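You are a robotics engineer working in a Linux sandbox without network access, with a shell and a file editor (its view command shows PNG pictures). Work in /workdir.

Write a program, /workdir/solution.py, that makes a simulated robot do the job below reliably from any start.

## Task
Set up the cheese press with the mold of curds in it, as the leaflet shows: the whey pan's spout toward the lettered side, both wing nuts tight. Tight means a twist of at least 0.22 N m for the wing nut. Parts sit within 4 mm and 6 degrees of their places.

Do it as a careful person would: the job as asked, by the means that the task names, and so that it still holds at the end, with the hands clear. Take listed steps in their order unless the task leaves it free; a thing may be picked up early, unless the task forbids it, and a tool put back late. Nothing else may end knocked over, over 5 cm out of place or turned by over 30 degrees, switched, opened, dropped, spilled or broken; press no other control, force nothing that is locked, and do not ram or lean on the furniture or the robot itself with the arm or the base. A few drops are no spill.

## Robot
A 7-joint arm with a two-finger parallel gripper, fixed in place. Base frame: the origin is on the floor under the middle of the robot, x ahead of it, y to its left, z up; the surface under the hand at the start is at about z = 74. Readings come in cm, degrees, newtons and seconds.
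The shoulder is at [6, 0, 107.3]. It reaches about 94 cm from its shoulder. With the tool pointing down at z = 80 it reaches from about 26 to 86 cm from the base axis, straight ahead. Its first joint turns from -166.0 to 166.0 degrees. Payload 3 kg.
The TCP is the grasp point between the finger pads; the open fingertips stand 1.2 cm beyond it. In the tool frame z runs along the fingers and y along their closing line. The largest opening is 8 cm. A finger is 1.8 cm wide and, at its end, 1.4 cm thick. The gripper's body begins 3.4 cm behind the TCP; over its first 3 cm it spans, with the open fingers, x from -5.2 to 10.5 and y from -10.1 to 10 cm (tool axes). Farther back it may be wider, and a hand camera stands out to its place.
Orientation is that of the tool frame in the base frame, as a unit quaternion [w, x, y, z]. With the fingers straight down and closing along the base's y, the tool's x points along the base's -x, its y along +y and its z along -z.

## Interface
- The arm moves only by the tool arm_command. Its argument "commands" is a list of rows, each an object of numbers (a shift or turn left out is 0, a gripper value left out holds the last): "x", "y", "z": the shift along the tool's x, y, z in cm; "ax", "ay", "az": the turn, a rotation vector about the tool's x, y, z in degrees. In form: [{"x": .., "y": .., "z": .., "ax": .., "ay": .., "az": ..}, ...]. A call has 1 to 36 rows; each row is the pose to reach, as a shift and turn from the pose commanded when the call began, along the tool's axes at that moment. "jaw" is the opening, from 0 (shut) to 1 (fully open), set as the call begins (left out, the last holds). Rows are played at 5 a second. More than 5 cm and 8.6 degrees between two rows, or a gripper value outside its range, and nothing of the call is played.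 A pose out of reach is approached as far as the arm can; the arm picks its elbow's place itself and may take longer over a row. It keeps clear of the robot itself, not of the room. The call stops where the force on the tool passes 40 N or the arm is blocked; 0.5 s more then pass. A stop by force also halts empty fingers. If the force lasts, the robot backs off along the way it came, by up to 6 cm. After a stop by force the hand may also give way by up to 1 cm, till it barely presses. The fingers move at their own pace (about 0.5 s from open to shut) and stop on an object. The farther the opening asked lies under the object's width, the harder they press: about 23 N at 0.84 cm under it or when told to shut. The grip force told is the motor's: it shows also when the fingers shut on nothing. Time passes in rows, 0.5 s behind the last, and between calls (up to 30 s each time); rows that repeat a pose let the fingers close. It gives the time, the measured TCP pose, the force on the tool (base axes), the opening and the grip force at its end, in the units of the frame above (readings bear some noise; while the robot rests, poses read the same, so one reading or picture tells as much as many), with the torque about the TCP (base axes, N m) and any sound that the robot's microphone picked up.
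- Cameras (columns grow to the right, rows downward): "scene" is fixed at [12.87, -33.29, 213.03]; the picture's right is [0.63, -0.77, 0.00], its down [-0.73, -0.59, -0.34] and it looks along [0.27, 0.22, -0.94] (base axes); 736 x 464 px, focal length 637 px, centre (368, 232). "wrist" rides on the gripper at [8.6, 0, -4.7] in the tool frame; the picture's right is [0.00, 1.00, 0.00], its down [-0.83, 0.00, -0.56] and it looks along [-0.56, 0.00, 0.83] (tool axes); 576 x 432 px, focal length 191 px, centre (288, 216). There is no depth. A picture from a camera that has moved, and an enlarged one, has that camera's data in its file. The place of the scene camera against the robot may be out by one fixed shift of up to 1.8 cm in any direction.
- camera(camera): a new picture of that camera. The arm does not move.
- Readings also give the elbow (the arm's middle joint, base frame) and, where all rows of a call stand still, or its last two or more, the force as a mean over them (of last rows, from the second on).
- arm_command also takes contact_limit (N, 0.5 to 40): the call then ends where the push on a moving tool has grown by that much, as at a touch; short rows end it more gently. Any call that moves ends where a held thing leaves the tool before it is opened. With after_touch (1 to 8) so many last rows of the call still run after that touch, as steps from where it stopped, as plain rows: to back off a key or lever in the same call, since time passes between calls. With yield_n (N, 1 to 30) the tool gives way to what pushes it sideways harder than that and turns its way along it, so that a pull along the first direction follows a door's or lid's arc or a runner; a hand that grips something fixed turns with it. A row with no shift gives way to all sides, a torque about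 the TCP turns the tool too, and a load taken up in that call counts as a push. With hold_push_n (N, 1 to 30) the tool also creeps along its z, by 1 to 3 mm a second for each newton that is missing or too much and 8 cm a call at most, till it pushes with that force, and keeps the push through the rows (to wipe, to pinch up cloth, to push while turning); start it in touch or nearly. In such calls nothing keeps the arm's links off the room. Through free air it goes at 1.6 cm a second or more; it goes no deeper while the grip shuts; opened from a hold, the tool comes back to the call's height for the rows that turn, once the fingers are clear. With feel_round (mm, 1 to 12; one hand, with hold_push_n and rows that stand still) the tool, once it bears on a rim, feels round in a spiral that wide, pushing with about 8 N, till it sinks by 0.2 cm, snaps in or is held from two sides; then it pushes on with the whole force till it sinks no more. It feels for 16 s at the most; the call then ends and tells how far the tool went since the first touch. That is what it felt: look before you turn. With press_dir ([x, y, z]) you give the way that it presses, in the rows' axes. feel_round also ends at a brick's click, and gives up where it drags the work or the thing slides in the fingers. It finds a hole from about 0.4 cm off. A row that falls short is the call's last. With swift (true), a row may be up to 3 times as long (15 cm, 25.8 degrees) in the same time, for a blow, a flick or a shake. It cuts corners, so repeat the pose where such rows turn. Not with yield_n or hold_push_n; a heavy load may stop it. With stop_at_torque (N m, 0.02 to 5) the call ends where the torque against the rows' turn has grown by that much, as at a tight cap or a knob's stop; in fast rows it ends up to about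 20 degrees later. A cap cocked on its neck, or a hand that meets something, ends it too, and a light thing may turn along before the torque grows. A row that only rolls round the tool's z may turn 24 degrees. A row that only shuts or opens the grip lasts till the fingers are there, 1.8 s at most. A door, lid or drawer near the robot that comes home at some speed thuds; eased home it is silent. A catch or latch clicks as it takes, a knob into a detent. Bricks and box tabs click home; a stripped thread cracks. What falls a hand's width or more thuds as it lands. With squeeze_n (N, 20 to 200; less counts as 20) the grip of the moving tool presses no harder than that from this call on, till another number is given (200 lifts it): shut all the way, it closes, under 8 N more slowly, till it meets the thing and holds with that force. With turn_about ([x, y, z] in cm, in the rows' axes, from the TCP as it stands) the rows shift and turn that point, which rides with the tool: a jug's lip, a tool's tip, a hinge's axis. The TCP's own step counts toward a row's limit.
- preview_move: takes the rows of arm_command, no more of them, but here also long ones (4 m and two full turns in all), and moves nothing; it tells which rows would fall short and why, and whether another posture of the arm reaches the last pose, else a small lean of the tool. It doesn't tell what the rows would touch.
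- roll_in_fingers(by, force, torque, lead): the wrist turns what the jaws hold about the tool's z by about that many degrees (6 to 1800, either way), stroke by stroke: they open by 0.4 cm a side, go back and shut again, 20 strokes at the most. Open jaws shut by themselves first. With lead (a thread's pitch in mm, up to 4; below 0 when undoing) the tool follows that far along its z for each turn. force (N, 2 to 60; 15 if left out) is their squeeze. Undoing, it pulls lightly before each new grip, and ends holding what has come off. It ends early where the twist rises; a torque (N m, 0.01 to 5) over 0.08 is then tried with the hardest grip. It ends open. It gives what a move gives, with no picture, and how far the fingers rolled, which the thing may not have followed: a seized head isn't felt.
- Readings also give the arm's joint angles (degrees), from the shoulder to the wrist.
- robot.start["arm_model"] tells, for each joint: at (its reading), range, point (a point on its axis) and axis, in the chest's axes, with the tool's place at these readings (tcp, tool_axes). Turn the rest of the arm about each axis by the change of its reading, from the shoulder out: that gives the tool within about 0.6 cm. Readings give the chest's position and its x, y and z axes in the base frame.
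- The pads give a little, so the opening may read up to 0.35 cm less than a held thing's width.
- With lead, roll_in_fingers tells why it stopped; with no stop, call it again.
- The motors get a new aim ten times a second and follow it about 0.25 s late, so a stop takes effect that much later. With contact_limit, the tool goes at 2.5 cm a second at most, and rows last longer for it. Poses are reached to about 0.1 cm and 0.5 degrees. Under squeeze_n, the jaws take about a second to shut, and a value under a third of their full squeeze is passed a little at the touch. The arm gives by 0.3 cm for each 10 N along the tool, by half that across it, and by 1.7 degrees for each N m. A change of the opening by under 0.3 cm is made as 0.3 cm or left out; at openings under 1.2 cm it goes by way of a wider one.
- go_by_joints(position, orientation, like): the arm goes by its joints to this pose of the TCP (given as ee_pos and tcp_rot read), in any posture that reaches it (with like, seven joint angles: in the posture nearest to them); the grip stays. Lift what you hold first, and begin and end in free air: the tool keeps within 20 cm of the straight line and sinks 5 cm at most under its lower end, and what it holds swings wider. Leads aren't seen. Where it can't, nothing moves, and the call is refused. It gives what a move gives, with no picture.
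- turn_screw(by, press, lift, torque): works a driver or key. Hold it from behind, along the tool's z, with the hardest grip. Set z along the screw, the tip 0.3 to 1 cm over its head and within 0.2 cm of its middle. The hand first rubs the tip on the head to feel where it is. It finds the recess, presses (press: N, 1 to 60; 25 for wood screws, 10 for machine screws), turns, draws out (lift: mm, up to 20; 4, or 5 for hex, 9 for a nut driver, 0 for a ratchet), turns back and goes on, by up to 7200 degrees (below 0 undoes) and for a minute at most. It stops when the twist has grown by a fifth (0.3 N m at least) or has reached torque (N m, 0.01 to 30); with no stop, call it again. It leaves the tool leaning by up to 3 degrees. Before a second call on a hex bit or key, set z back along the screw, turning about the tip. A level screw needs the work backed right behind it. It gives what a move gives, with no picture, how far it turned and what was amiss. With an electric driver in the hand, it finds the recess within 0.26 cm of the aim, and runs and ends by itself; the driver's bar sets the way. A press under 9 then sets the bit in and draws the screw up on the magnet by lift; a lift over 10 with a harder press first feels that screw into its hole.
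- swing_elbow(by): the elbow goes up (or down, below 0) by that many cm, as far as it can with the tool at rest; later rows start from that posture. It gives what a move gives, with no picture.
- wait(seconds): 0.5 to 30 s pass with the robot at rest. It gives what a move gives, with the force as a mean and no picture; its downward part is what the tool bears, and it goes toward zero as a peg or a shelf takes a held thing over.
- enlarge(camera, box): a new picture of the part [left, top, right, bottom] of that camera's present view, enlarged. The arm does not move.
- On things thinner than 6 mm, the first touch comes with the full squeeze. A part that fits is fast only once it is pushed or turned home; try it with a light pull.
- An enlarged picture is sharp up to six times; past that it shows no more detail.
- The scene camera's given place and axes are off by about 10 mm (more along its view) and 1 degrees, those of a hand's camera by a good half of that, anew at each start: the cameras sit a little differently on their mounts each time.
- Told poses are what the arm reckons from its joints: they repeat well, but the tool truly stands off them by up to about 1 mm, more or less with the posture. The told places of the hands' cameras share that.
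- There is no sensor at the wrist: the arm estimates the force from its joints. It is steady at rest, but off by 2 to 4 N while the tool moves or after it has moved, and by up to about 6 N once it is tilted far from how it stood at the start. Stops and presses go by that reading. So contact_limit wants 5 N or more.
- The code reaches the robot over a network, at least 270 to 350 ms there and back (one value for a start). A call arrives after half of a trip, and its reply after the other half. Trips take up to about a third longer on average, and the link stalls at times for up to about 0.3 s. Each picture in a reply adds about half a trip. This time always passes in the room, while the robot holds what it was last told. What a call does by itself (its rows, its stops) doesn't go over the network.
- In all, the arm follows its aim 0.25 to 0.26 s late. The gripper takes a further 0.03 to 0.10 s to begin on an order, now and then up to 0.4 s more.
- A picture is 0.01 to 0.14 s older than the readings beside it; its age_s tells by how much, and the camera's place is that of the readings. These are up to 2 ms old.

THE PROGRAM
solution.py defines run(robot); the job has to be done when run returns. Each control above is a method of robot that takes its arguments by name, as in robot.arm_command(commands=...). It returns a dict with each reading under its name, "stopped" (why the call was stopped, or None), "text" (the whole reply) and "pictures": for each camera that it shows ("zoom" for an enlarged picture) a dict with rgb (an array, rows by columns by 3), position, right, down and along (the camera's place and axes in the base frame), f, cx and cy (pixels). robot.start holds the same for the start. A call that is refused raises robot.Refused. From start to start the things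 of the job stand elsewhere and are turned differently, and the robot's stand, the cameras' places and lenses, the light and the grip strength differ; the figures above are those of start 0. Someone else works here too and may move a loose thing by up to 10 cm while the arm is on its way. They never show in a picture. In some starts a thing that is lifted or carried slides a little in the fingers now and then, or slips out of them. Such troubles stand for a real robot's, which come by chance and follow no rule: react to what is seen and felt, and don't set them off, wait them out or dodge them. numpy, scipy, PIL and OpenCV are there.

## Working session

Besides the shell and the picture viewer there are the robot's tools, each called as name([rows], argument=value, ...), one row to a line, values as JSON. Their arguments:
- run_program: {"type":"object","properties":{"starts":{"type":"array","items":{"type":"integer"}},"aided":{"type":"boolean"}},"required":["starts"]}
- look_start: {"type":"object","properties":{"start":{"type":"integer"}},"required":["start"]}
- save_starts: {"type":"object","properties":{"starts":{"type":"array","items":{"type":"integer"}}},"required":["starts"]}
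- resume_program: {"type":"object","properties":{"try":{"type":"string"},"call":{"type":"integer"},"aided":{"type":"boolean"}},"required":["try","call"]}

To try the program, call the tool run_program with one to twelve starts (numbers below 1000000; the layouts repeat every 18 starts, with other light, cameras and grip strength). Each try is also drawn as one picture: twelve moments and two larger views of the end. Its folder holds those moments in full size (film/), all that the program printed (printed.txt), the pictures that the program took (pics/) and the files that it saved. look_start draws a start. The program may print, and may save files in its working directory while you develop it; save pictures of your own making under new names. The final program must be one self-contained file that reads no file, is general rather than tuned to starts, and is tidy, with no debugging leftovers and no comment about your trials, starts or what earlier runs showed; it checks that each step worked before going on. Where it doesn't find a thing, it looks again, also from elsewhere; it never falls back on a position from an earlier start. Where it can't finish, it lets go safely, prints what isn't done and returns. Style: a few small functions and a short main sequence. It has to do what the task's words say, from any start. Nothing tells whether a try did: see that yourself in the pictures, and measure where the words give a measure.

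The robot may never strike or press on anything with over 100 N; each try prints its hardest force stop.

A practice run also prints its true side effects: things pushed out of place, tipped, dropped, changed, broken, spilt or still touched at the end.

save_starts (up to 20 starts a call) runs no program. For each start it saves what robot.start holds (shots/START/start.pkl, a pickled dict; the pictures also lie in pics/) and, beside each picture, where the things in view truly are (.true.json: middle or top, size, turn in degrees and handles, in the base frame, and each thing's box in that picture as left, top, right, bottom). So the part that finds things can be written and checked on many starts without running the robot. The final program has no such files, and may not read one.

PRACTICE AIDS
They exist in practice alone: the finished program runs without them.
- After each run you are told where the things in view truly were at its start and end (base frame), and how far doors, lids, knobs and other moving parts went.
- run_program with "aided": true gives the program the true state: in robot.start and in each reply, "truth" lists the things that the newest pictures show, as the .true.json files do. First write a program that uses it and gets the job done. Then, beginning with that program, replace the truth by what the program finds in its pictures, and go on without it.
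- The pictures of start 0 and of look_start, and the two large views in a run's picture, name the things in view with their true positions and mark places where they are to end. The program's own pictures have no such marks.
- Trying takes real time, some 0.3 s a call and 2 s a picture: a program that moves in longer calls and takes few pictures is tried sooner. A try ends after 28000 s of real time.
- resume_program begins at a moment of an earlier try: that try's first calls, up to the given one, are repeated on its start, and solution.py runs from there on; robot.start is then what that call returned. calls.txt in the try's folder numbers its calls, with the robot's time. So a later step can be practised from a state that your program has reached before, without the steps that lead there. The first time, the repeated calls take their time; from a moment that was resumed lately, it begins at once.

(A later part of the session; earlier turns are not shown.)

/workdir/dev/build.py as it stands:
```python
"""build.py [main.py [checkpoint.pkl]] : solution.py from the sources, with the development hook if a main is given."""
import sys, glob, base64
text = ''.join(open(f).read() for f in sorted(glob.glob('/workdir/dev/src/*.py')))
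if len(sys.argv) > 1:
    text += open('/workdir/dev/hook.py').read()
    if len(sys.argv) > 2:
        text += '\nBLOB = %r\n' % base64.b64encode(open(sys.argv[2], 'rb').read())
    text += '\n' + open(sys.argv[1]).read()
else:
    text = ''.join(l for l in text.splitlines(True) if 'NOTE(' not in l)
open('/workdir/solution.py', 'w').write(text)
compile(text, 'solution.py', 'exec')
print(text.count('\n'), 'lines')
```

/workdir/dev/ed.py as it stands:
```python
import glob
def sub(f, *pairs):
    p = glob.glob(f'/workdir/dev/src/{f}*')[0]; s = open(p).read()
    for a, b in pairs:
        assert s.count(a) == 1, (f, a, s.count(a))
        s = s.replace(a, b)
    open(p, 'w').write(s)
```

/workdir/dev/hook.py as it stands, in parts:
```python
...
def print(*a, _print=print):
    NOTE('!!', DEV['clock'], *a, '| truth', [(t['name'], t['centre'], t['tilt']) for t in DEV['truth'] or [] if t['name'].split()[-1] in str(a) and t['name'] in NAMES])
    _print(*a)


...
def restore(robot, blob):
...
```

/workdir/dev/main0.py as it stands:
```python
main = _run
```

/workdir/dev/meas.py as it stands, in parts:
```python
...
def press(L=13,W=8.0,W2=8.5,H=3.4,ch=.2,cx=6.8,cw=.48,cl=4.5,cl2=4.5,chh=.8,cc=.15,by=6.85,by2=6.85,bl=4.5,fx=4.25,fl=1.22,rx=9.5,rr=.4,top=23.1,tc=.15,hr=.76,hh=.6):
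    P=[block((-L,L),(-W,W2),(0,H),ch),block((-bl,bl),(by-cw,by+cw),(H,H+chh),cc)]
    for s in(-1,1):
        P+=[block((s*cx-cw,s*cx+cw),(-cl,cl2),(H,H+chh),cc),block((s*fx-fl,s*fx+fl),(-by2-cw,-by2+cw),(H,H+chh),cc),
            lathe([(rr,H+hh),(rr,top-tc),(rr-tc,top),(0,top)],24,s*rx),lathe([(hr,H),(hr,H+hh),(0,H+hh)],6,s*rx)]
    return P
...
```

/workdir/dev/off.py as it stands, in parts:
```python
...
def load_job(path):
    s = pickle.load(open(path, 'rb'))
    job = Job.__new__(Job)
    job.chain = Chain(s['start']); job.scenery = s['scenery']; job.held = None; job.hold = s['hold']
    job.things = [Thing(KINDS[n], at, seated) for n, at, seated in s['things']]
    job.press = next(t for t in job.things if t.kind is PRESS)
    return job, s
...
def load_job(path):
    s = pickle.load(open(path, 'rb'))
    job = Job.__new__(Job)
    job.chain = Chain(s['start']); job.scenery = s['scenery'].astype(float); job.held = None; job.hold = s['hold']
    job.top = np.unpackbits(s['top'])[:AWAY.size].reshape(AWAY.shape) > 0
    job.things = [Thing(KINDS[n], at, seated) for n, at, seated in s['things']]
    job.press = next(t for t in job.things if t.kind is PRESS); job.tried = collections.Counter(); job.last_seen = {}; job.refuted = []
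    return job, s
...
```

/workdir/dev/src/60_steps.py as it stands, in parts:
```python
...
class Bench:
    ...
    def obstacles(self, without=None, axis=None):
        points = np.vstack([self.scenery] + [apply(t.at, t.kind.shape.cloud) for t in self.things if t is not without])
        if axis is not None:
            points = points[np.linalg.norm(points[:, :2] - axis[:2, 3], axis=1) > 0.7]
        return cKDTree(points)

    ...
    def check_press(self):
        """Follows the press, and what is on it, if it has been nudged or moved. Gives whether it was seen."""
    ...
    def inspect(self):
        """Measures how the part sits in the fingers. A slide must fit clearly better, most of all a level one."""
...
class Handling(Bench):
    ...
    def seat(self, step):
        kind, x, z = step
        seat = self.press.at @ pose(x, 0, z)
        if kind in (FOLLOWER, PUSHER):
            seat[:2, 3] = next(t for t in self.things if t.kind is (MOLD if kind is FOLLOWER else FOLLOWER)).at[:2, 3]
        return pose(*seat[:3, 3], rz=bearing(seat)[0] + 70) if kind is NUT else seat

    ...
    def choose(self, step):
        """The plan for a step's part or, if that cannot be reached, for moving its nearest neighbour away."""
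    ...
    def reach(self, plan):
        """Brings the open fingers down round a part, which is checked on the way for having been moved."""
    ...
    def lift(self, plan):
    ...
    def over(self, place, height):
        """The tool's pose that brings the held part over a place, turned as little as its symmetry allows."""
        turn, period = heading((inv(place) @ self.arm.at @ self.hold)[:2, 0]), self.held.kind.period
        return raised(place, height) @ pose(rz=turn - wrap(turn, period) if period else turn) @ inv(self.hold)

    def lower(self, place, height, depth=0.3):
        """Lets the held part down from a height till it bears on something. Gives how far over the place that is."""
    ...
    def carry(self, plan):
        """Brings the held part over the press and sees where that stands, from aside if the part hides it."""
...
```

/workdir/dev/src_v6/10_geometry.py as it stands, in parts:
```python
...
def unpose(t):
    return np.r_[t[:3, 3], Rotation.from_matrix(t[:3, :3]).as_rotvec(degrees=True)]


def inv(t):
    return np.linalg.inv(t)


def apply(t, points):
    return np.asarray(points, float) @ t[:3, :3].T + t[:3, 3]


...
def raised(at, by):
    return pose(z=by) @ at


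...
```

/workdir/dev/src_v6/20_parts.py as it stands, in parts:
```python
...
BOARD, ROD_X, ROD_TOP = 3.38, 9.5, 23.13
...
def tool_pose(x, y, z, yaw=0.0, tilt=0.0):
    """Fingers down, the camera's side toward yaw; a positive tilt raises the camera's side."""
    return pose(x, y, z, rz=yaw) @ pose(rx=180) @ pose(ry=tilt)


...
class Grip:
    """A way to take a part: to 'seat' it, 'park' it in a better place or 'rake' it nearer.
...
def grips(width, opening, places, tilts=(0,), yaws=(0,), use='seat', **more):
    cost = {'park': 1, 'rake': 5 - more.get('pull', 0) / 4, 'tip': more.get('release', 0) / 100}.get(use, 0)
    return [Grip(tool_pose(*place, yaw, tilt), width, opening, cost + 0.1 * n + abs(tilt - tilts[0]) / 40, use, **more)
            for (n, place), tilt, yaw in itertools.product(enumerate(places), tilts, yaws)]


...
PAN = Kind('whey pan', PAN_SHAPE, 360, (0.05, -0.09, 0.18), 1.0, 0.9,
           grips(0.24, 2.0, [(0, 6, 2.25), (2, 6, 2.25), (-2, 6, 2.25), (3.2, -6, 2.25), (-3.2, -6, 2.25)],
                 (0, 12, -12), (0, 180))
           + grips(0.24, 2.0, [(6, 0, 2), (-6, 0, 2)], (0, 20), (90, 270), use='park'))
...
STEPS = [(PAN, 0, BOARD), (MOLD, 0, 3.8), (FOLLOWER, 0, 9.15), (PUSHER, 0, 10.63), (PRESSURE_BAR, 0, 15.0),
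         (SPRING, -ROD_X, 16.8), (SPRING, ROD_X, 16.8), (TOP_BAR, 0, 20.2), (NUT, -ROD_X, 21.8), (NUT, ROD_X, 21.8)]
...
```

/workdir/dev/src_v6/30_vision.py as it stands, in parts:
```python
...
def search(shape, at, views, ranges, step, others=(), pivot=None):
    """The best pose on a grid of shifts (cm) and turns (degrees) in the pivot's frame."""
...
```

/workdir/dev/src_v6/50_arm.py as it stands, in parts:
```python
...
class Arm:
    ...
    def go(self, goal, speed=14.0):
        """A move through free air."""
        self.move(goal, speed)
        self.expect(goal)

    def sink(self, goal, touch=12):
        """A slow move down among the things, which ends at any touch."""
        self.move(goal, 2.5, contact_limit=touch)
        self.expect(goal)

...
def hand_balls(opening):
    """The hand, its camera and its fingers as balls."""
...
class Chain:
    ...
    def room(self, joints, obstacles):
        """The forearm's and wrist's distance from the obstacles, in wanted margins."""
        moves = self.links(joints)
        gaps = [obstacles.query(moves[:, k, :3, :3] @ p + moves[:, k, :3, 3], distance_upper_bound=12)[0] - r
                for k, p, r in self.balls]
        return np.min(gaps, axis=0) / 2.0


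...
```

```bash
cd /workdir; sed -n 56,78p runs/051_start109/log.txt | cut -c1-260; echo; sed -n 484,503p runs/051_start104/log.txt | cut -c1-260; echo; sed -n 200,226p runs/051_start113/log.txt | cut -c1-260; grep -a -A3 "^78 \|#78\| 78:" runs/051_start109/calls.txt | head; grep -a "hardest\|force stop" -r runs/051_start109/*.txt | head -3
```

```text
 fit p40 whey pan q 0.77 at [ 9.17 54.1  76.93] tilt 0.63 moved [-0.01 -0.    0.    0.56  0.01  0.38] err [-0.14 -0.1   0.03] 0.1 true tilt 1
 fit p40 whey pan q 0.75 at [ 9.18 54.1  76.93] tilt 0.62 moved [-0.02 -0.   -0.15  0.56  0.    0.33] err [-0.14 -0.1   0.03] 0.1 true tilt 1
   #68 138s arm 10 [  5.46  -0.08 -25.56  -0.    -0.     0.  ]  -> [ 13.    58.93 105.38] F [-0.1 -0.4 -2.4] M [ 0.29  0.06 -0.2 ] w 0.3 26.5 [ 82  12   5 104 -12  71 -51]  
   #69 146s arm 36 [ 23.43   3.44   5.02 -29.77  -6.07 174.11]  -> [ 29.95  41.61 105.21] F [-0.1  1.8  0.1] M [-0.33  0.32  0.02] w 0.3 26.2 [ 68 -12 -10 136   6  52  88]  
   #70 149s arm 12 [-3.53 -1.97 -0.58 -1.59  3.52 32.58]  -> [ 31.84  37.96 105.23] F [2.3 0.3 2.5] M [-0.12  0.46  0.05] w 0.3 26.0 [ 64 -17 -11 142  10  50 114]  
   #71 151s go_ 0   -> [ 31.53  37.89 105.3 ] F [1.4 0.3 1.4] M [-0.05  0.45  0.06] w 0.3 25.9 [ 51 -17   2 142  14  50 111]  
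 fit p41 whey pan q 0.74 at [ 36.94  40.09 103.04] tilt 0.61 moved [-0.01 -0.03 -0.01  0.11 -0.09  0.21] err [-0.04 -0.17  0.14] -0.1 true tilt 1
 fit p41 whey pan q 0.74 at [ 36.94  40.09 103.04] tilt 0.6 moved [-0.01 -0.03 -0.    0.09 -0.09  0.21] err [-0.04 -0.17  0.14] -0.1 true tilt 1
 fit p42 cheese press q 0.94 at [37.01 40.12 74.  ] tilt 0.0 moved [-0.03  0.    0.    0.    0.    0.05] err [-0.02 -0.18  0.  ] 0.3 true tilt 0
> put 
   #74 162s arm 36 [-4.83  0.04 22.82 -0.5   0.13 -0.54] {'contact_limit': 12} -> [31.6  37.92 81.94] F [ 0.5 -0.3  1.1] M [ 0.01  0.19 -0.01] w 0.3 26.2 [ 49  14   8 147  35  14  90]  
 fit p43 cheese press q 0.96 at [37.02 40.15 74.  ] tilt 0.0 moved [ 0.02 -0.02  0.    0.    0.   -0.04] err [-0.01 -0.15  0.  ] 0.3 true tilt 0
 fit p44 whey pan q 0.75 at [36.96 40.18 79.75] tilt 0.41 moved [-0.   -0.05  0.01 -0.21  0.09 -0.2 ] err [-0.03 -0.15  0.05] -0.4 true tilt 0
 fit p44 whey pan q 0.75 at [36.96 40.18 79.75] tilt 0.41 moved [-0.   -0.05  0.02 -0.24  0.09 -0.2 ] err [-0.03 -0.15  0.05] -0.4 true tilt 0
   #77 165s arm 2 [-0.21  0.04  0.93  0.06 -0.39  0.28] {'contact_limit': 12} -> [31.6  37.93 80.96] F [ 0.6 -1.7  0.8] M [0.22 0.07 0.2 ] w 0.3 26.2 89  
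   #78 167s arm 5 [-0.35 -0.01  1.66  0.    0.   -0.  ] {'contact_limit': 7} -> [31.68 37.9  79.79] F [-0.5  0.9  1.8] M [-0.15  0.08  0.08] w 0.3 26.1 88 stopped in row 5: the force on the tool passed its limit at  
seat whey pan 0.23
   #79 169s arm 2 [0. 0. 0. 0. 0. 0.] {'jaw': 0.25} -> [31.67 37.92 79.61] F [-0.8  0.5  3.1] M [-0.01  0.04  0.13] w 1.96 0.1 87  
   #80 170s arm 4 [ 1.04  0.06 -4.89 -0.    0.    0.  ]  -> [31.69 37.99 84.65] F [ 1.2 -0.2  1.6] M [ 0.1   0.11 -0.29] w 1.96 0.1 94  
 fit p45 cheese press q 0.97 at [37.01 40.11 74.  ] tilt 0.0 moved [-0.03  0.03  0.    0.    0.    0.12] err [-0.02 -0.19  0.  ] -0.6 true tilt 0
 fit p46 whey pan q 0.66 at [37.09 40.19 77.38] tilt 0.0 moved [0.01 0.02 0.   0.   0.   0.08] err [-0.11 -0.14 -0.02] -0.2 true tilt 0
== checkpoint put1 call 82 clock 170.3 real 264
> reach mold g1 seat cost 0.0 sw 0

 fit p160 wing nut q 0.86 at [56.34 -8.05 74.  ] tilt 0.0 moved [-0.01  0.02  0.    0.    0.   -0.2 ] err [-0.06 -0.05  0.  ] 0.1 true tilt 0
   #415 825s arm 7 [ 0.   -0.05  3.48  0.38  0.06  0.15] {'contact_limit': 12} -> [56.45 -8.   78.43] F [ 0.2 -0.9 -0.4] M [ 0.22 -0.05 -0.2 ] w 6.81 0.1 -112  
   #416 827s arm 6 [ 0.  -0.   2.5  0.   0.   0. ] {'contact_limit': 8} -> [56.4  -8.01 75.91] F [ 1.1 -0.3 -1.2] M [ 0.28  0.08 -0.08] w 6.81 0.1 -109  
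   #417 829s arm 2 [0. 0. 0. 0. 0. 0.] {'jaw': 0.0, 'squeeze_n': 20} -> [56.41 -8.01 75.94] F [ 1.4 -0.4 -0.8] M [ 0.31  0.12 -0.1 ] w 4.67 19.7 -109  
   #418 831s arm 3 [ 0.  0. -3.  0. -0. -0.]  -> [56.39 -8.   78.92] F [ 0.4  0.6 -1.1] M [ 0.16  0.09 -0.33] w 4.67 19.1 -112  
 fit p161 wing nut q 0.78 at [56.3  -8.05 76.98] tilt 0.18 moved [-0.02  0.02  0.02 -0.18 -0.03 -0.03] err [-0.1  -0.05 -0.02] 0.2 true tilt 0
 fit p161 wing nut q 0.8 at [56.27 -8.01 76.95] tilt 0.43 moved [-0.08  0.02  0.05 -0.42  0.1  -0.33] err [-0.13 -0.01 -0.05] 0.5 true tilt 0
   #420 834s arm 10 [ -0.01  -0.03 -26.02  -0.    -0.     0.  ]  -> [ 56.33  -8.08 104.95] F [-0.2 -0.1 -1.5] M [ 0.16  0.05 -0.22] w 4.67 19.5 [ -56   -7   46  128    6   57 -141]  
   #421 840s arm 28 [-24.28   6.76  -0.    -0.01   0.09 133.39]  -> [ 36.31   7.22 104.9 ] F [ 2.4 -0.7 -0.4] M [ 0.32  0.04 -0.37] w 4.67 19.8 [-51 -74  53 156  50  90 -26]  
   REFUSED go_by_joints it found no way there; nothing moved
!! 840.5 Again: the arm cannot go there (it found no way there; nothing moved). | truth []
> recover 
   #422 842s arm 2 [0. 0. 0. 0. 0. 0.] {'jaw': 0.0} -> [ 36.31   7.22 104.9 ] F [ 2.3 -0.7 -0.4] M [ 0.31  0.05 -0.37] w 4.67 19.5 -26  
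> park
   #423 848s arm 21 [  3.31  37.39   0.     0.2   -0.2  -96.21]  -> [ 37.15  44.78 104.97] F [ 0.6 -0.2 -1.5] M [ 0.13 -0.05 -0.34] w 4.67 19.3 [-50 -75  74 115  69  97 -78]  
   #424 851s go_ 0   -> [ 37.3   44.86 104.98] F [ 1.5  0.2 -2.6] M [ 0.2   0.13 -0.21] w 4.67 19.8 [  9   1  46 121  -2  58 -34]  
   #425 853s go_ 0   -> [ 37.31  44.87 104.88] F [ 1.2  0.5 -2.6] M [ 0.07  0.11 -0.3 ] w 4.67 19.8 [ 28   1  28 121  -1  58 -34]  
   #426 855s go_ 0   -> [ 37.32  44.87 104.89] F [ 1.4  0.7 -3. ] M [ 0.06  0.14 -0.22] w 4.67 19.8 [ 27   1  28 121  -1  58 -34]  
   #427 866s arm 36 [-0.01  0.11 26.5   0.   -0.   -0.  ] {'contact_limit': 12} -> [37.28 44.87 78.42] F [-0.5 -0.2 -1.2] M [ 0.18  0.02 -0.05] w 4.67 19.7 [ 35  31  18 126 -22  26 -19]  
   #428 868s arm 7 [-0.    0.01  2.5   0.    0.   -0.  ] {'contact_limit': 7} -> [37.29 44.87 75.94] F [ 1.8 -0.4 -1.2] M [ 0.1   0.18 -0.05] w 4.67 19.3 -18  

   #184 374s arm 5 [ -0.01   0.03 -12.58  -0.    -0.    -0.  ]  -> [ 35.32  46.54 103.78] F [-1.1  0.5 -1.5] M [ 0.08 -0.18 -0.34] w 4.61 0.2 -24  
   #185 379s arm 21 [-24.85  39.05   0.12   0.12   0.08 -37.62]  -> [ -0.1   76.29 103.75] F [ 0.3 -0.2  0.8] M [-0.04 -0.06 -0.23] w 4.61 0.2 [ 78  50  32  53 -24  83 -17]  
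   #186 381s go_ 0   -> [ -0.01  76.2  103.71] F [-0.4  0.8  0.5] M [ 0.06 -0.05 -0.25] w 4.61 0.1 [ 93  46   3  55  -2  80 -25]  
   #187 382s arm 2 [0. 0. 0. 0. 0. 0.] {'jaw': 0.97} -> [ -0.    76.2  103.69] F [-0.2  0.8  0.6] M [ 0.05 -0.03 -0.24] w 7.81 0.0 -25  
 fit p102 pusher block q 0.87 at [-0.11 75.93 74.  ] tilt 0.0 moved [0.01 0.01 0.   0.   0.   0.  ] err [-0.01 -0.07  0.  ] 0.0 true tilt 0
   #189 392s arm 36 [ 0.04  0.21 19.97 -0.   -0.06  0.19] {'contact_limit': 12} -> [-0.18 76.11 83.71] F [-0.4 -1.5 -0.1] M [ 0.1  -0.08 -0.04] w 7.81 0.1 [ 92  56   4  67  -4  58 -23]  
 fit p103 pusher block q 0.84 at [-0.07 75.94 74.  ] tilt 0.0 moved [ 0.01  0.04  0.    0.    0.   -0.  ] err [ 0.03 -0.06  0.  ] 0.0 true tilt 0
   #191 395s arm 7 [ 0.06  0.02  3.47 -0.01 -0.04 -0.34] {'contact_limit': 12} -> [-0.19 76.05 80.24] F [0.6 0.5 1.1] M [-0.12  0.1  -0.1 ] w 7.81 0.1 -23  
   #192 397s arm 6 [ 0.  -0.   2.5  0.   0.  -0. ] {'contact_limit': 8} -> [-0.19 76.03 77.78] F [ 0.1 -0.1 -0.8] M [-0.03  0.05 -0.15] w 7.81 0.0 -23  
   #193 398s arm 2 [0. 0. 0. 0. 0. 0.] {'jaw': 0.0, 'squeeze_n': 200} -> [-0.19 76.03 77.75] F [ 0.2  0.1 -0.9] M [-0.05  0.06 -0.11] w 5.18 38.9 -23  
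   #194 400s arm 3 [ 0.  0. -3.  0. -0.  0.]  -> [-0.17 76.   80.79] F [-0.3 -2.  -1.2] M [ 0.13 -0.12 -0.31] w 5.29 0.1 -23  
 fit p104 pusher block q 0.24 at [-0.11 76.1  76.91] tilt 0.61 moved [-0.12 -0.02  0.09  0.34 -0.51  0.03] err [ 0.09 -0.1   2.91] 0.0 true tilt 0
 fit p104 pusher block q 0.36 at [-0.15 76.18 76.12] tilt 3.66 moved [-0.03 -0.02 -0.    0.38  1.96  0.41] err [ 0.05 -0.02  2.12] -0.0 true tilt 0
!! 399.7 Again: the pusher block is not in the fingers as it was. | truth [('pusher block', [-0.2, 76.2, 76.2], 0)]
> recover 
   #196 401s arm 2 [0. 0. 0. 0. 0. 0.] {'jaw': 0.0} -> [-0.17 76.01 80.75] F [-0.2 -2.1 -0.4] M [ 0.1   0.08 -0.2 ] w 0.0 30.1 -23 stopped in row 1: the held thing left the tool; the commande 
   #197 403s arm 2 [0. 0. 0. 0. 0. 0.] {'jaw': 0.97} -> [-0.17 76.01 80.75] F [-0.2 -2.2 -0.4] M [ 0.1   0.07 -0.21] w 7.85 0.1 -23  
   #198 406s arm 9 [  0.04  -0.02 -22.95  -0.    -0.     0.  ]  -> [ -0.16  76.   103.62] F [ 0.8  0.8 -0.5] M [-0.03  0.11  0.  ] w 7.85 0.1 [ 90  45   8  56  -5  79 -23]  
> seek pusher block
   #199 408s arm 7 [ 9.16  4.36 -8.23 -0.08 -0.08 25.56]  -> [  0.71  65.87 111.93] F [-0.3 -2.4  0.2] M [ 0.19  0.05 -0.05] w 7.85 0.0 1  
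 SURVEY 6
 FIND pusher block  [-0.1  76.18] 0 err 0.1 TRUE [([-0.2, 76.2, 76.2], 0)] 0
> reach pusher block g0 seat cost 0.0 sw 0
   #207 416s arm 7 [-10.43  -0.04   8.23   0.09  -0.08 -25.3 ]  -> [ -0.09  76.27 103.7 ] F [ 0.9 -1.  -0.6] M [ 0.05  0.09 -0.05] w 7.85 0.1 -24  
   #208 418s arm 2 [0. 0. 0. 0. 0. 0.] {'jaw': 0.97} -> [ -0.09  76.27 103.72] F [ 0.7 -1.  -0.5] M [ 0.04  0.12 -0.07] w 7.85 0.0 -24  
 fit p112 pusher block q 0.89 at [-0.13 76.15 74.  ] tilt 0.0 moved [0.02 0.05 0.   0.   0.   0.  ] err [ 0.07 -0.05  0.  ] 0.0 true tilt 0
   #210 427s arm 36 [-0.08  0.09 19.97  0.09 -0.07 -0.09] {'contact_limit': 12} -> [-0.22 76.36 83.71] F [-1.1  0.  -0.8] M [-0.08 -0.06 -0.12] w 7.85 0.1 [ 91  56   5  66  -5  58 -23]  
78 167.2 s arm_command
79 168.6 s arm_command
80 170.3 s arm_command
81 170.6 s camera
```

```bash
cd /workdir; sed -n 296,372p runs/051_start103/log.txt | grep -av "^   #" | cut -c1-260; sed -n 455,475p runs/051_start103/log.txt | grep -av "^   #" | cut -c1-260; ls runs/051_start103/ov* | head -30
```

```text
!! 545.2 Again: the arm did not arrive (stopped in row 3: the held thing left the tool; the commanded pose is now the measured one). | truth []
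> recover 
> seek spring
 SURVEY 7
 FIND spring  [ 56.62 -24.86] 0 err 2.23 TRUE [([61.5, -15.2, 75.0], 90), ([58.8, -25.3, 75.0], 90)] 0
> reach spring g1 seat cost 0.3 sw 0
 fit p132 press spring q 0.4 at [ 57.05 -25.2   74.  ] tilt 0.0 moved [-0. -0.  0.  0.  0. -0.] err [-1.75  0.1   0.4 ] -0.0 true tilt 90
 fit p133 press spring q 0.45 at [ 56.54 -25.16  74.  ] tilt 0.0 moved [ 0.01  0.06  0.    0.    0.   -0.  ] err [-2.26  0.14  0.4 ] -0.0 true tilt 90
!! 570.9 Again: the spring is not where it was. | truth [('press spring', [61.5, -15.2, 75.0], 90), ('press spring', [58.8, -25.3, 75.0], 90)]
> recover 
> seek spring
 SURVEY 8
 FIND spring LYING0 [ 57.24 -25.39] 96 err 1.56 TRUE [([61.5, -15.2, 75.0], 90), ([58.8, -25.3, 75.0], 90)] 0
> reach spring g2 seat cost 0.6 sw 0
 fit p141 press spring q 0.42 at [ 61.35 -15.67  74.  ] tilt 0.0 moved [-0.01 -0.03  0.    0.    0.   -0.  ] err [-0.15 -0.47  0.3 ] -0.0 true tilt 90
 fit p142 press spring q 0.34 at [ 61.63 -16.18  74.  ] tilt 0.0 moved [ 0.01 -0.02  0.    0.    0.   -0.  ] err [ 0.13 -0.98  0.3 ] -0.0 true tilt 90
!! 599.6 Again: the spring is not where it was. | truth [('press spring', [61.5, -15.2, 75.0], 90), ('press spring', [58.8, -25.3, 75.0], 90)]
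> recover 
> seek spring
 SURVEY 9
 FIND spring LYING0 [ 61.24 -15.52] 102 err 0.42 TRUE [([61.5, -15.2, 75.0], 90), ([58.8, -25.3, 75.0], 90)] 0
> reach spring g1 park cost 7.4 sw -25
 fit p150 press spring q 0.55 at [ 59.08 -25.19  74.  ] tilt 0.0 moved [ 0.05 -0.    0.   -0.    0.   -0.28] err [0.28 0.11 0.4 ] 0.0 true tilt 90
 fit p151 press spring q 0.64 at [ 58.83 -25.17  74.  ] tilt 0.0 moved [ 0.03 -0.05  0.   -0.   -0.    1.27] err [0.03 0.13 0.4 ] -0.0 true tilt 90
 fit p152 press spring q 0.78 at [ 58.81 -25.19  77.02] tilt 0.19 moved [ 0.01 -0.03 -0.02  0.09  0.17 -0.18] err [0.01 0.21 0.42] 0.0 true tilt 90
 fit p152 press spring q 0.85 at [ 58.31 -25.21  77.01] tilt 13.24 moved [ 0.29 -0.03 -0.11  0.15 -0.76  0.57] err [-0.49  0.19  0.41] -0.0 true tilt 90
> park
> recover 
> seek spring
 SURVEY 10
 FIND spring  [ 33.02 -40.74] 0 err 1.3 TRUE [([61.5, -15.2, 75.0], 90), ([34.0, -41.6, 75.0], 90)] 0
> reach spring g0 seat cost 0.0 sw 0
 fit p160 press spring q 0.57 at [ 34.   -41.65  74.  ] tilt 0.0 moved [-0.02 -0.    0.    0.    0.   -0.  ] err [ 0.   -0.05  0.4 ] -0.0 true tilt 90
 fit p161 press spring q 0.43 at [ 33.63 -41.18  74.  ] tilt 0.0 moved [ 0.06 -0.02  0.    0.    0.   -0.  ] err [-0.37  0.42  0.4 ] -0.0 true tilt 90
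!! 688.0 Again: the spring is not where it was. | truth [('press spring', [61.5, -15.2, 75.0], 90), ('press spring', [34.0, -41.6, 75.0], 90)]
> recover 
> recover 
> seek spring
 SURVEY 13
 FIND spring  [ 36.87 -41.71] 0 err 0.44 TRUE [([37.3, -41.8, 75.0], 90), ([46.4, 10.3, 92.5], 0)] 0
> reach spring g3 seat cost 0.6 sw 0
 fit p198 press spring q 0.42 at [ 36.7 -41.8  74. ] tilt 0.0 moved [0.01 0.   0.   0.   0.   0.  ] err [-0.6  0.   0.3] -0.0 true tilt 90
 fit p199 press spring q 0.43 at [ 36.66 -41.26  74.  ] tilt 0.0 moved [-0.02 -0.    0.    0.    0.    0.  ] err [-0.64  0.54  0.3 ] -0.0 true tilt 90
!! 899.4 Again: the spring is not where it was. | truth [('press spring', [37.3, -41.8, 75.0], 90), ('press spring', [46.4, 10.3, 92.5], 0)]
> recover 
> seek spring
 SURVEY 14
runs/051_start103/ov038_007_other.jpg
runs/051_start103/ov038_008_other.jpg
runs/051_start103/ov038_009_other.jpg
runs/051_start103/ov049_015_other.jpg
runs/051_start103/ov049_016_other.jpg
runs/051_start103/ov049_017_other.jpg
runs/051_start103/ov059_029_mold.jpg
runs/051_start103/ov069_032_mold.jpg
runs/051_start103/ov115_081_spring.jpg
runs/051_start103/ov132_085_spring.jpg
runs/051_start103/ov133_086_spring.jpg
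runs/051_start103/ov141_087_spring.jpg
runs/051_start103/ov142_088_spring.jpg
runs/051_start103/ov150_089_spring.jpg
runs/051_start103/ov161_094_spring.jpg
runs/051_start103/ov188_111_spring.jpg
runs/051_start103/ov190_113_spring.jpg
runs/051_start103/ov198_115_spring.jpg
runs/051_start103/ov199_116_spring.jpg
runs/051_start103/ov207_117_spring.jpg
```

```bash
cd /workdir; python3 - <<'EOF'
import glob,re
for d in sorted(glob.glob('runs/051*')+glob.glob('runs/042*')+glob.glob('runs/039*')):
    prev=None
    for l in open(d+'/log.txt',errors='ignore'):
        m=re.search(r'w [\d.]+ [\d.-]+ \[([-\d ]+)\]',l)
        if m:
            j=list(map(int,m.group(1).split()))
            if j[1]<-45 or abs(j[2])>60: print(d,l.split()[0],prev,'->',j)
            prev=j
EOF
grep -a "seat whey pan" runs/051*/log.txt runs/042*/log.txt | awk '{print $NF}' | tr '\n' ' '; grep -a "^> reach whey" runs/051*/log.txt runs/042*/log.txt | cut -c6-80; cat dev/main15.py dev/main16.py; ls runs/051_start109/cp*
```

```text
runs/039_start78 #90 [36, 21, -34, 140, 26, 24, -184] -> [9, 8, -67, 119, 9, 58, -32]
runs/039_start86 #83 [56, 18, -37, 145, 26, 24, 3] -> [34, -36, -63, 138, -36, 65, 7]
runs/039_start86 #368 [12, -40, 1, 164, 0, 55, 20] -> [48, -47, -36, 163, -30, 62, -136]
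runs/039_start88 #84 [-4, 18, 36, 146, -26, 21, -149] -> [-58, -8, 70, 127, 9, 56, -24]
runs/042_start95 #252 [114, 32, -57, 85, 28, 74, -34] -> [116, 31, -62, 86, 28, 80, -16]
runs/042_start96 #82 [36, 21, -34, 140, 27, 25, -184] -> [9, 9, -68, 119, 10, 58, -33]
runs/051_start104 #104 [56, 18, -36, 145, 27, 23, 2] -> [33, -36, -63, 139, -36, 64, 7]
runs/051_start104 #421 [-56, -7, 46, 128, 6, 57, -141] -> [-51, -74, 53, 156, 50, 90, -26]
runs/051_start104 #423 [-51, -74, 53, 156, 50, 90, -26] -> [-50, -75, 74, 115, 69, 97, -78]
runs/051_start104 #450 [21, -40, -8, 165, -7, 55, 26] -> [56, -52, -44, 162, -37, 66, -130]
runs/051_start104 #465 [15, -38, -3, 168, 0, 48, 59] -> [54, -47, -44, 164, -36, 59, -119]
runs/051_start104 #471 [15, -36, -1, 167, -1, 50, 61] -> [54, -47, -44, 165, -36, 59, -118]
runs/051_start104 #477 [14, -36, 0, 167, 0, 50, 60] -> [53, -46, -43, 165, -36, 58, -118]
runs/051_start104 #483 [14, -36, -1, 167, -1, 49, 60] -> [53, -46, -44, 165, -36, 58, -118]
runs/051_start104 #489 [15, -36, -1, 167, -1, 49, 61] -> [54, -47, -44, 165, -37, 58, -119]
runs/051_start104 #495 [15, -36, -2, 167, -1, 49, 61] -> [53, -46, -43, 165, -36, 58, -118]
runs/051_start104 #501 [14, -36, -1, 167, -1, 49, 61] -> [53, -46, -44, 165, -36, 58, -119]
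runs/051_start104 #507 [14, -36, -1, 167, -1, 49, 61] -> [53, -46, -44, 165, -36, 58, -118]
runs/051_start104 #513 [14, -36, -1, 167, 0, 48, 60] -> [53, -46, -43, 165, -36, 57, -117]
runs/051_start106 #84 [-4, 18, 36, 146, -25, 21, -151] -> [-55, -6, 66, 126, 6, 56, -23]
0.01 -0.06 0.04 0.02 0.14 -0.07 0.05 0.23 0.14 0.02 -0.3 0.04 0.11 -0.06 0.08 0.0 0.01 0.03 0.67 0.03 0.02 0.03 0.02 -0.02 051_start102/log.txt:> reach whey pan g24 seat cost 1.2 sw 0
051_start103/log.txt:> reach whey pan g19 seat cost 0.7 sw 0
051_start103/log.txt:> reach whey pan g24 seat cost 0.9 sw 0
051_start104/log.txt:> reach whey pan g24 seat cost 1.1 sw 0
051_start104/log.txt:> reach whey pan g24 seat cost 1.1 sw 0
051_start105/log.txt:> reach whey pan g18 seat cost 0.6 sw 0
051_start106/log.txt:> reach whey pan g24 seat cost 1.3 sw 0
051_start107/log.txt:> reach whey pan g7 seat cost 0.4 sw 0
051_start108/log.txt:> reach whey pan g19 seat cost 0.6 sw 0
051_start109/log.txt:> reach whey pan g2 seat cost 1.1 sw 0
051_start110/log.txt:> reach whey pan g7 seat cost 0.3 sw 0
051_start112/log.txt:> reach whey pan g24 seat cost 0.7 sw 0
051_start113/log.txt:> reach whey pan g2 seat cost 0.8 sw 0
042_start100/log.txt:> reach whey pan g18 seat cost 0.7 sw 0
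042_start101/log.txt:> reach whey pan g24 seat cost 1.3 sw 0
042_start90/log.txt:> reach whey pan g19 seat cost 0.7 sw 0
042_start91/log.txt:> reach whey pan g2 seat cost 1.1 sw 0
042_start92/log.txt:> reach whey pan g7 seat cost 0.3 sw 0
042_start93/log.txt:> reach whey pan g24 seat cost 0.6 sw 0
042_start94/log.txt:> reach whey pan g24 seat cost 0.7 sw 0
042_start95/log.txt:> reach whey pan g2 seat cost 0.8 sw 0
042_start96/log.txt:> reach whey pan g6 seat cost 1.3 sw 0
042_start97/log.txt:> reach whey pan g19 seat cost 0.7 sw 0
042_start98/log.txt:> reach whey pan g6 seat cost 0.4 sw 0
042_start99/log.txt:> reach whey pan g7 seat cost 0.8 sw 0
def main(robot):
    job = restore(robot, BLOB)
    job.last_seen['wing nut'] = job.loose(NUT)[0].at
    carry_on(job, STEPS[9:])
def main(robot):
    job = restore(robot, BLOB)
    arm = job.arm
    for opening, press, tilt in (5.0, 0.6, 42), (5.0, 0.6, 36), (5.0, 0.6, 31), (5.0, 0.6, 26):
        bar = job.loose(TOP_BAR)[0]
        TOP_BAR.grips = grips(0, opening, [(0, 0.3, 3.4)], (tilt,), (90,), 'rake', pull=2.0, dip=0.8)
        plan = job.plan(bar)
        job.reach(plan)
        arm.move(raised(arm.at, -1), 1.0, contact_limit=5)
        arm.go(raised(arm.at, -press))
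        begin = arm.at
        for k in range(1, 4):
            arm.move(plan.grip.drawn(begin, k / 3) @ begin, 1.5)
        arm.go(raised(arm.at, 6))
        job.sight(bar, 2.5, 10, 0.3)
        job.rise()
runs/051_start109/cp_find_parts0.pkl
runs/051_start109/cp_put1.pkl
runs/051_start109/cp_put2.pkl
runs/051_start109/cp_put3.pkl
runs/051_start109/cp_put4.pkl
runs/051_start109/cp_put5.pkl
runs/051_start109/cp_put6.pkl
runs/051_start109/cp_put7.pkl
runs/051_start109/cp_put8.pkl
runs/051_start109/cp_run_down10.pkl
runs/051_start109/cp_run_down9.pkl
runs/051_start109/cp_start_nut10.pkl
runs/051_start109/cp_start_nut9.pkl
```

```bash
cd /workdir; cp solution.py /tmp/sol_prev.py; cat > solution.py <<'EOF'
import numpy as np
def run(robot):
    d=np.array([-0.35,-0.01,1.66])
    for rows in (5,5,5,7,7,7,10,10,10,14,14):
        z0=robot.wait(seconds=0.5)['ee_pos'][2]
        r=robot.arm_command(commands=[dict(zip('xyz',map(float,d*k/rows))) for k in range(1,rows+1)],contact_limit=7)
        print(rows,z0,r['ee_pos'],r['contact_force'],r['stopped'])
        up=(80.96-r['ee_pos'][2])/1.7
        robot.arm_command(commands=[dict(zip('xyz',map(float,-d*up*k/4))) for k in range(1,5)])
EOF
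```

```text
(no output)
```

resume_program(try="051_start109", call=77)

```text
start 109: the program ran to its end; ended at 227 s after 33 calls; force stops 3, the hardest at 52 N; side effects: curd pan is still touched; picture: runs/052_start109/film.png
truly, at the start (base frame, cm): cheese press middle [36.8, 40.2, 85.5], turned 113.0 degrees; whey pan middle [8.3, 52.9, 75.0], turned -37.0 degrees; cheese mold middle [59.9, 2.0, 78.1], turned -78.0 degrees; follower disc middle [66.6, 23.0, 75.6], turned -134.0 degrees; pusher block middle [2.7, 70.4, 76.2], turned -10.0 degrees; pressure bar middle [14.6, 72.9, 74.9], turned 139.0 degrees; press spring middle [59.3, 31.2, 75.7], turned 116.0 degrees; press spring middle [78.1, 28.2, 75.7], turned 149.0 degrees; top bar middle [37.4, 67.0, 74.8], turned 149.0 degrees; wing nut middle [54.6, 50.7, 75.2], turned 83.0 degrees; wing nut middle [61.9, 37.0, 75.2], turned 87.0 degrees
truly, at the end (base frame, cm): cheese press middle [36.8, 40.2, 85.5], turned 113.0 degrees; whey pan middle [38.5, 41.0, 79.7], turned 114.0 degrees; cheese mold middle [59.9, 2.0, 78.1], turned -78.0 degrees; follower disc middle [66.6, 23.0, 75.6], turned -134.0 degrees; pusher block middle [2.7, 70.4, 76.2], turned -10.0 degrees; pressure bar middle [14.6, 72.9, 74.9], turned 139.0 degrees; press spring middle [59.3, 31.2, 75.7], turned 116.0 degrees; press spring middle [78.1, 28.2, 75.7], turned 149.0 degrees; top bar middle [37.4, 67.0, 74.8], turned 149.0 degrees; wing nut middle [54.6, 50.7, 75.2], turned 83.0 degrees; wing nut middle [61.9, 37.0, 75.2], turned 87.0 degrees
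5 80.98 [31.68, 37.91, 79.61] [-1.0, -0.5, 2.6] stopped in row 5: the force on the tool changed by as much as was asked; the commanded pose now lies on the row's line, as far along as the tool got
5 80.89 [31.64, 37.97, 79.6] [1.1, -1.2, 2.1] stopped in row 5: the force on the tool changed by as much as was asked; the commanded pose now lies on the row's line, as far along as the tool got
5 80.94 [31.65, 37.94, 79.59] [-1.1, 1.2, 1.2] stopped in row 5: the force on the tool changed by as much as was asked; the commanded pose now lies on the row's line, as far along as the tool got
7 80.92 [31.66, 37.92, 79.59] [0.1, 0.4, 3.6] stopped in row 7: the force on the tool changed by as much as was asked; the commanded pose now lies on the row's line, as far along as the tool got
7 80.98 [31.64, 37.88, 79.59] [0.9, -0.9, 0.9] stopped in row 7: the force on the tool passed its limit at 40 N (the readings are from after the stop); the commanded pose is now the measured one
7 80.98 [31.72, 37.96, 79.6] [-0.3, 0.0, 3.4] stopped in row 7: the force on the tool changed by as much as was asked; the commanded pose now lies on the row's line, as far along as the tool got
10 80.96 [31.65, 37.87, 79.64] [0.5, 0.8, 1.0] stopped in row 10: the force on the tool passed its limit at 40 N (the readings are from after the stop); the commanded pose is now the measured one
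10 80.91 [31.68, 37.9, 79.6] [-1.2, 0.5, 2.2] stopped in row 10: the force on the tool changed by as much as was asked; the commanded pose now lies on the row's line, as far along as the tool got
10 80.97 [31.65, 37.84, 79.74] [0.5, 0.4, 2.0] stopped in row 10: the force on the tool passed its limit at 52 N (the readings are from after the stop); the commanded pose is now the measured one
14 80.82 [31.69, 37.94, 79.6] [0.7, 0.1, 4.4] stopped in row 12: the force on the tool changed by as much as was asked; the commanded pose now lies on the row's line, as far along as the tool got
14 80.93 [31.7, 37.94, 79.6] [0.9, 0.6, 3.7] stopped in row 14: the force on the tool changed by as much as was asked; the commanded pose now lies on the row's line, as far along as the tool got
```

```bash
cd /workdir; ls runs/052_start109/film | tail -5; cat > dev/t34.py <<'EOF'
exec(open('/workdir/dev/off.py').read())
job,s=load_job('runs/051_start109/cp_put1.pkl')
pan=[t for t in job.things if t.kind is PAN][0]
tool=pan.at@PAN.grips[2].at
print(tool[:3,3], unpose(inv(job.press.at)@tool))
for x in (-ROD_X,ROD_X):
    print('rod top in tool',apply(inv(tool)@job.press.at,[(x,0,ROD_TOP),(x,0,ROD_TOP-8),(x,0,ROD_TOP-14)]))
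ob=job.obstacles(pan)
rows=hand_balls(0.3); c=apply(tool,rows[:,:3]); g=ob.query(c)[0]-rows[:,3]
for k in np.argsort(g)[:6]: print(rows[k],g[k])
print(job.chain.room(np.array([[49,14,8,147,35,14,88.]]),ob)*2)
EOF
python3 dev/t34.py
```

```text
07_134s.png
08_162s.png
09_182s.png
10_215s.png
11_227s.png
[31.6  37.77 79.63] [   0.      5.89    5.63 -178.98   -0.53  -18.81]
rod top in tool [[ -5.69   5.84 -19.1 ]
 [ -7.35   5.84 -11.28]
 [ -8.6    5.84  -5.41]]
rod top in tool [[ 12.89   5.95 -15.15]
 [ 11.23   5.95  -7.33]
 [  9.98   5.95  -1.46]]
[-0.45 -1.1   0.75  0.45  0.2 ] 0.2685326032588918
[ 0.   -1.1   0.75  0.45  0.2 ] 0.26962898731054846
[-0.45 -0.6   0.75  0.45  0.2 ] 0.3035998950367797
[ 0.   -0.6   0.75  0.45  0.2 ] 0.30464533340573524
[ 0.45 -1.1   0.75  0.45  0.2 ] 0.35621472073062493
[ 0.45 -0.6   0.75  0.45  0.2 ] 0.4732968332325523
[3.03]
```

View /workdir/runs/052_start109/film.png

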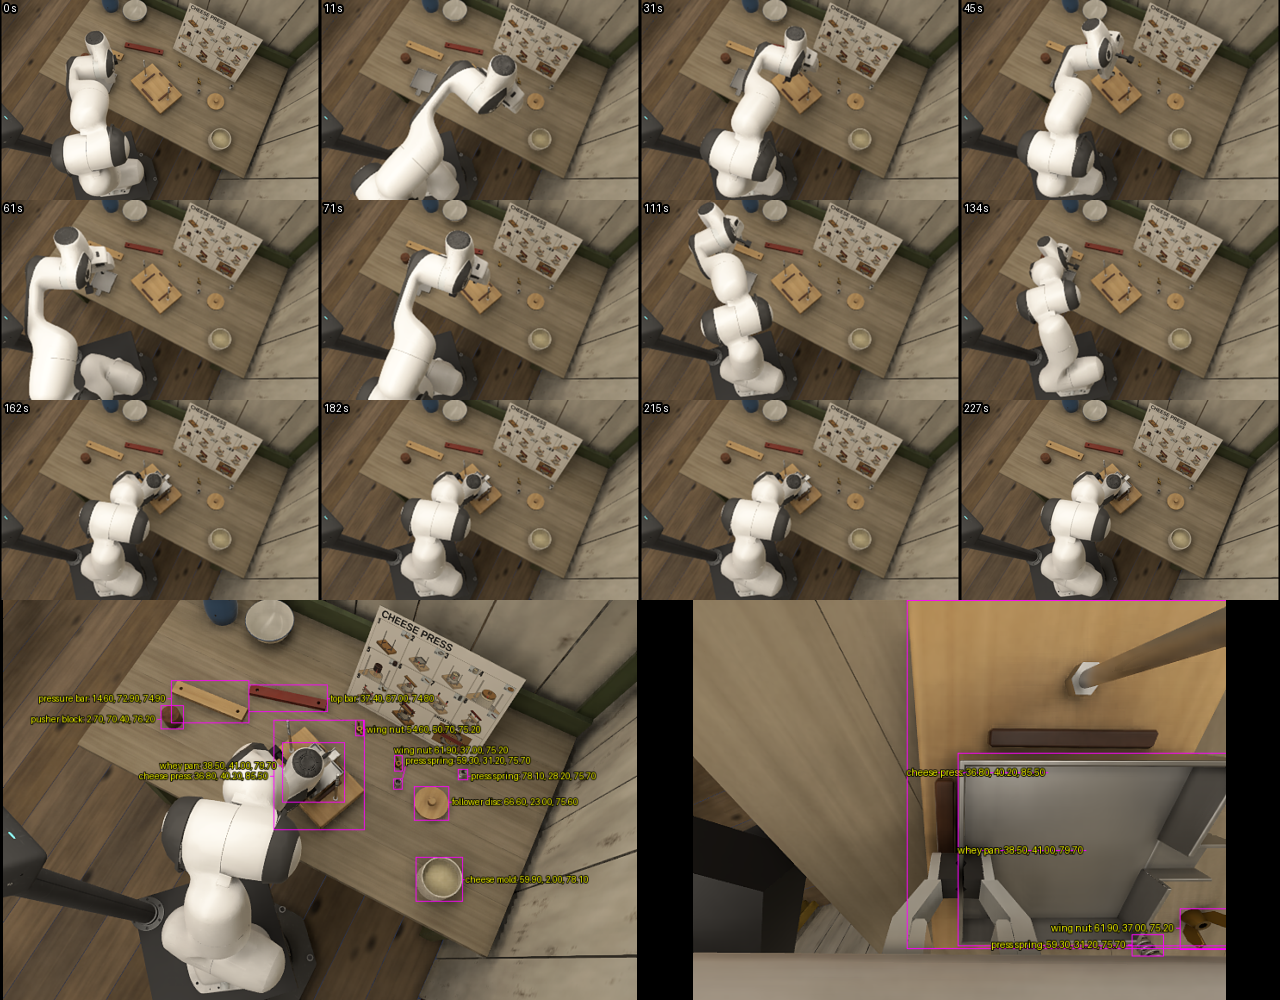

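```bash
cd /workdir/dev; python3 - <<'EOF'
from ed import sub
sub('20',
('''def grips(width, opening, places, tilts=(0,), yaws=(0,), use='seat', **more):
    cost = {'park': 1, 'rake': 5 - more.get('pull', 0) / 4, 'tip': more.get('release', 0) / 100}.get(use, 0)
    return [Grip(tool_pose(*place, yaw, tilt), width, opening, cost + 0.1 * n + abs(tilt - tilts[0]) / 40, use, **more)
            for (n, place), tilt, yaw in itertools.product(enumerate(places), tilts, yaws)]
''','''def grips(width, opening, places, tilts=(0,), yaws=(0,), use='seat', rise=0.0, **more):
    """Each place with each tilt and yaw; rise (cm a degree) keeps a tilted fingertip's corner from dipping."""
    cost = {'park': 1, 'rake': 5 - more.get('pull', 0) / 4, 'tip': more.get('release', 0) / 100}.get(use, 0)
    return [Grip(tool_pose(x, y, z + rise * abs(tilt), yaw, tilt), width, opening,
                 cost + 0.1 * n + abs(tilt - tilts[0]) / 40, use, **more)
            for (n, (x, y, z)), tilt, yaw in itertools.product(enumerate(places), tilts, yaws)]
'''),
("                 (0, 12, -12), (0, 180))\n","                 (0, 12, -12), (0, 180), rise=0.018)\n"))
EOF
cat > main17.py <<'EOF'
def main(robot):
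    job = restore(robot, BLOB)
    plan = job.choose(STEPS[0]); job.reach(plan); job.lift(plan); job.carry(plan)
    arm = job.arm
    arm.sink(job.over(job.seat(STEPS[0]), 2.4)); job.check_press(); job.inspect()
    for k in range(10):
        print(round(job.lower(job.seat(STEPS[0]), 1.4), 2), arm.reading['ee_pos'], arm.reading['stopped'][:70] if arm.reading['stopped'] else None)
        arm.go(raised(arm.at, 1.5), 4)
    job.inspect()
EOF
cd ..; grep -a "checkpoint find_parts" runs/051_start109/log.txt; python3 dev/build.py dev/main17.py runs/051_start109/cp_find_parts0.pkl
```

```text
== checkpoint find_parts0 call 55 clock 78.0 real 198
1754 lines
```

resume_program(try="051_start109", call=55, aided=true)

```text
start 109: the program ran to its end; ended at 188 s after 54 calls; force stops 0; side effects: curd pan is still touched; picture: runs/053_start109/film.png
truly, at the start (base frame, cm): cheese press middle [36.8, 40.2, 85.5], turned 113.0 degrees; whey pan middle [8.3, 52.9, 75.0], turned -37.0 degrees; cheese mold middle [59.9, 2.0, 78.1], turned -78.0 degrees; follower disc middle [66.6, 23.0, 75.6], turned -134.0 degrees; pusher block middle [2.7, 70.4, 76.2], turned -10.0 degrees; pressure bar middle [14.6, 72.9, 74.9], turned 139.0 degrees; press spring middle [59.3, 31.2, 75.7], turned 116.0 degrees; press spring middle [78.1, 28.2, 75.7], turned 149.0 degrees; top bar middle [37.4, 67.0, 74.8], turned 149.0 degrees; wing nut middle [54.6, 50.7, 75.2], turned 83.0 degrees; wing nut middle [61.9, 37.0, 75.2], turned 87.0 degrees
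truly, at the end (base frame, cm): cheese press middle [36.8, 40.2, 85.5], turned 113.0 degrees; whey pan middle [38.6, 40.9, 79.9], turned 113.0 degrees; cheese mold middle [59.9, 2.0, 78.1], turned -78.0 degrees; follower disc middle [66.6, 23.0, 75.6], turned -134.0 degrees; pusher block middle [2.7, 70.4, 76.2], turned -10.0 degrees; pressure bar middle [14.6, 72.9, 74.9], turned 139.0 degrees; press spring middle [59.3, 31.2, 75.7], turned 116.0 degrees; press spring middle [78.1, 28.2, 75.7], turned 149.0 degrees; top bar middle [37.4, 67.0, 74.8], turned 149.0 degrees; wing nut middle [54.6, 50.7, 75.2], turned 83.0 degrees; wing nut middle [61.9, 37.0, 75.2], turned 87.0 degrees
0.03 [31.64, 37.9, 79.79] stopped in row 5: the force on the tool changed by as much as was aske
0.02 [31.62, 37.91, 79.78] stopped in row 5: the force on the tool changed by as much as was aske
-0.01 [31.72, 37.98, 79.77] stopped in row 5: the force on the tool changed by as much as was aske
-0.04 [31.68, 37.95, 79.78] stopped in row 5: the force on the tool changed by as much as was aske
-0.01 [31.57, 37.85, 79.77] stopped in row 5: the force on the tool changed by as much as was aske
0.0 [31.65, 37.94, 79.76] stopped in row 5: the force on the tool changed by as much as was aske
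0.01 [31.64, 37.93, 79.77] stopped in row 5: the force on the tool changed by as much as was aske
-0.05 [31.69, 37.98, 79.76] stopped in row 5: the force on the tool changed by as much as was aske
0.01 [31.62, 37.88, 79.76] stopped in row 5: the force on the tool changed by as much as was aske
-0.06 [31.74, 37.95, 79.75] stopped in row 5: the force on the tool changed by as much as was aske
```

```bash
cd /workdir; awk 'length>120' dev/src/*.py; cp -r dev/src dev/src_v7; python3 dev/build.py dev/main0.py
```

```text
1744 lines
```

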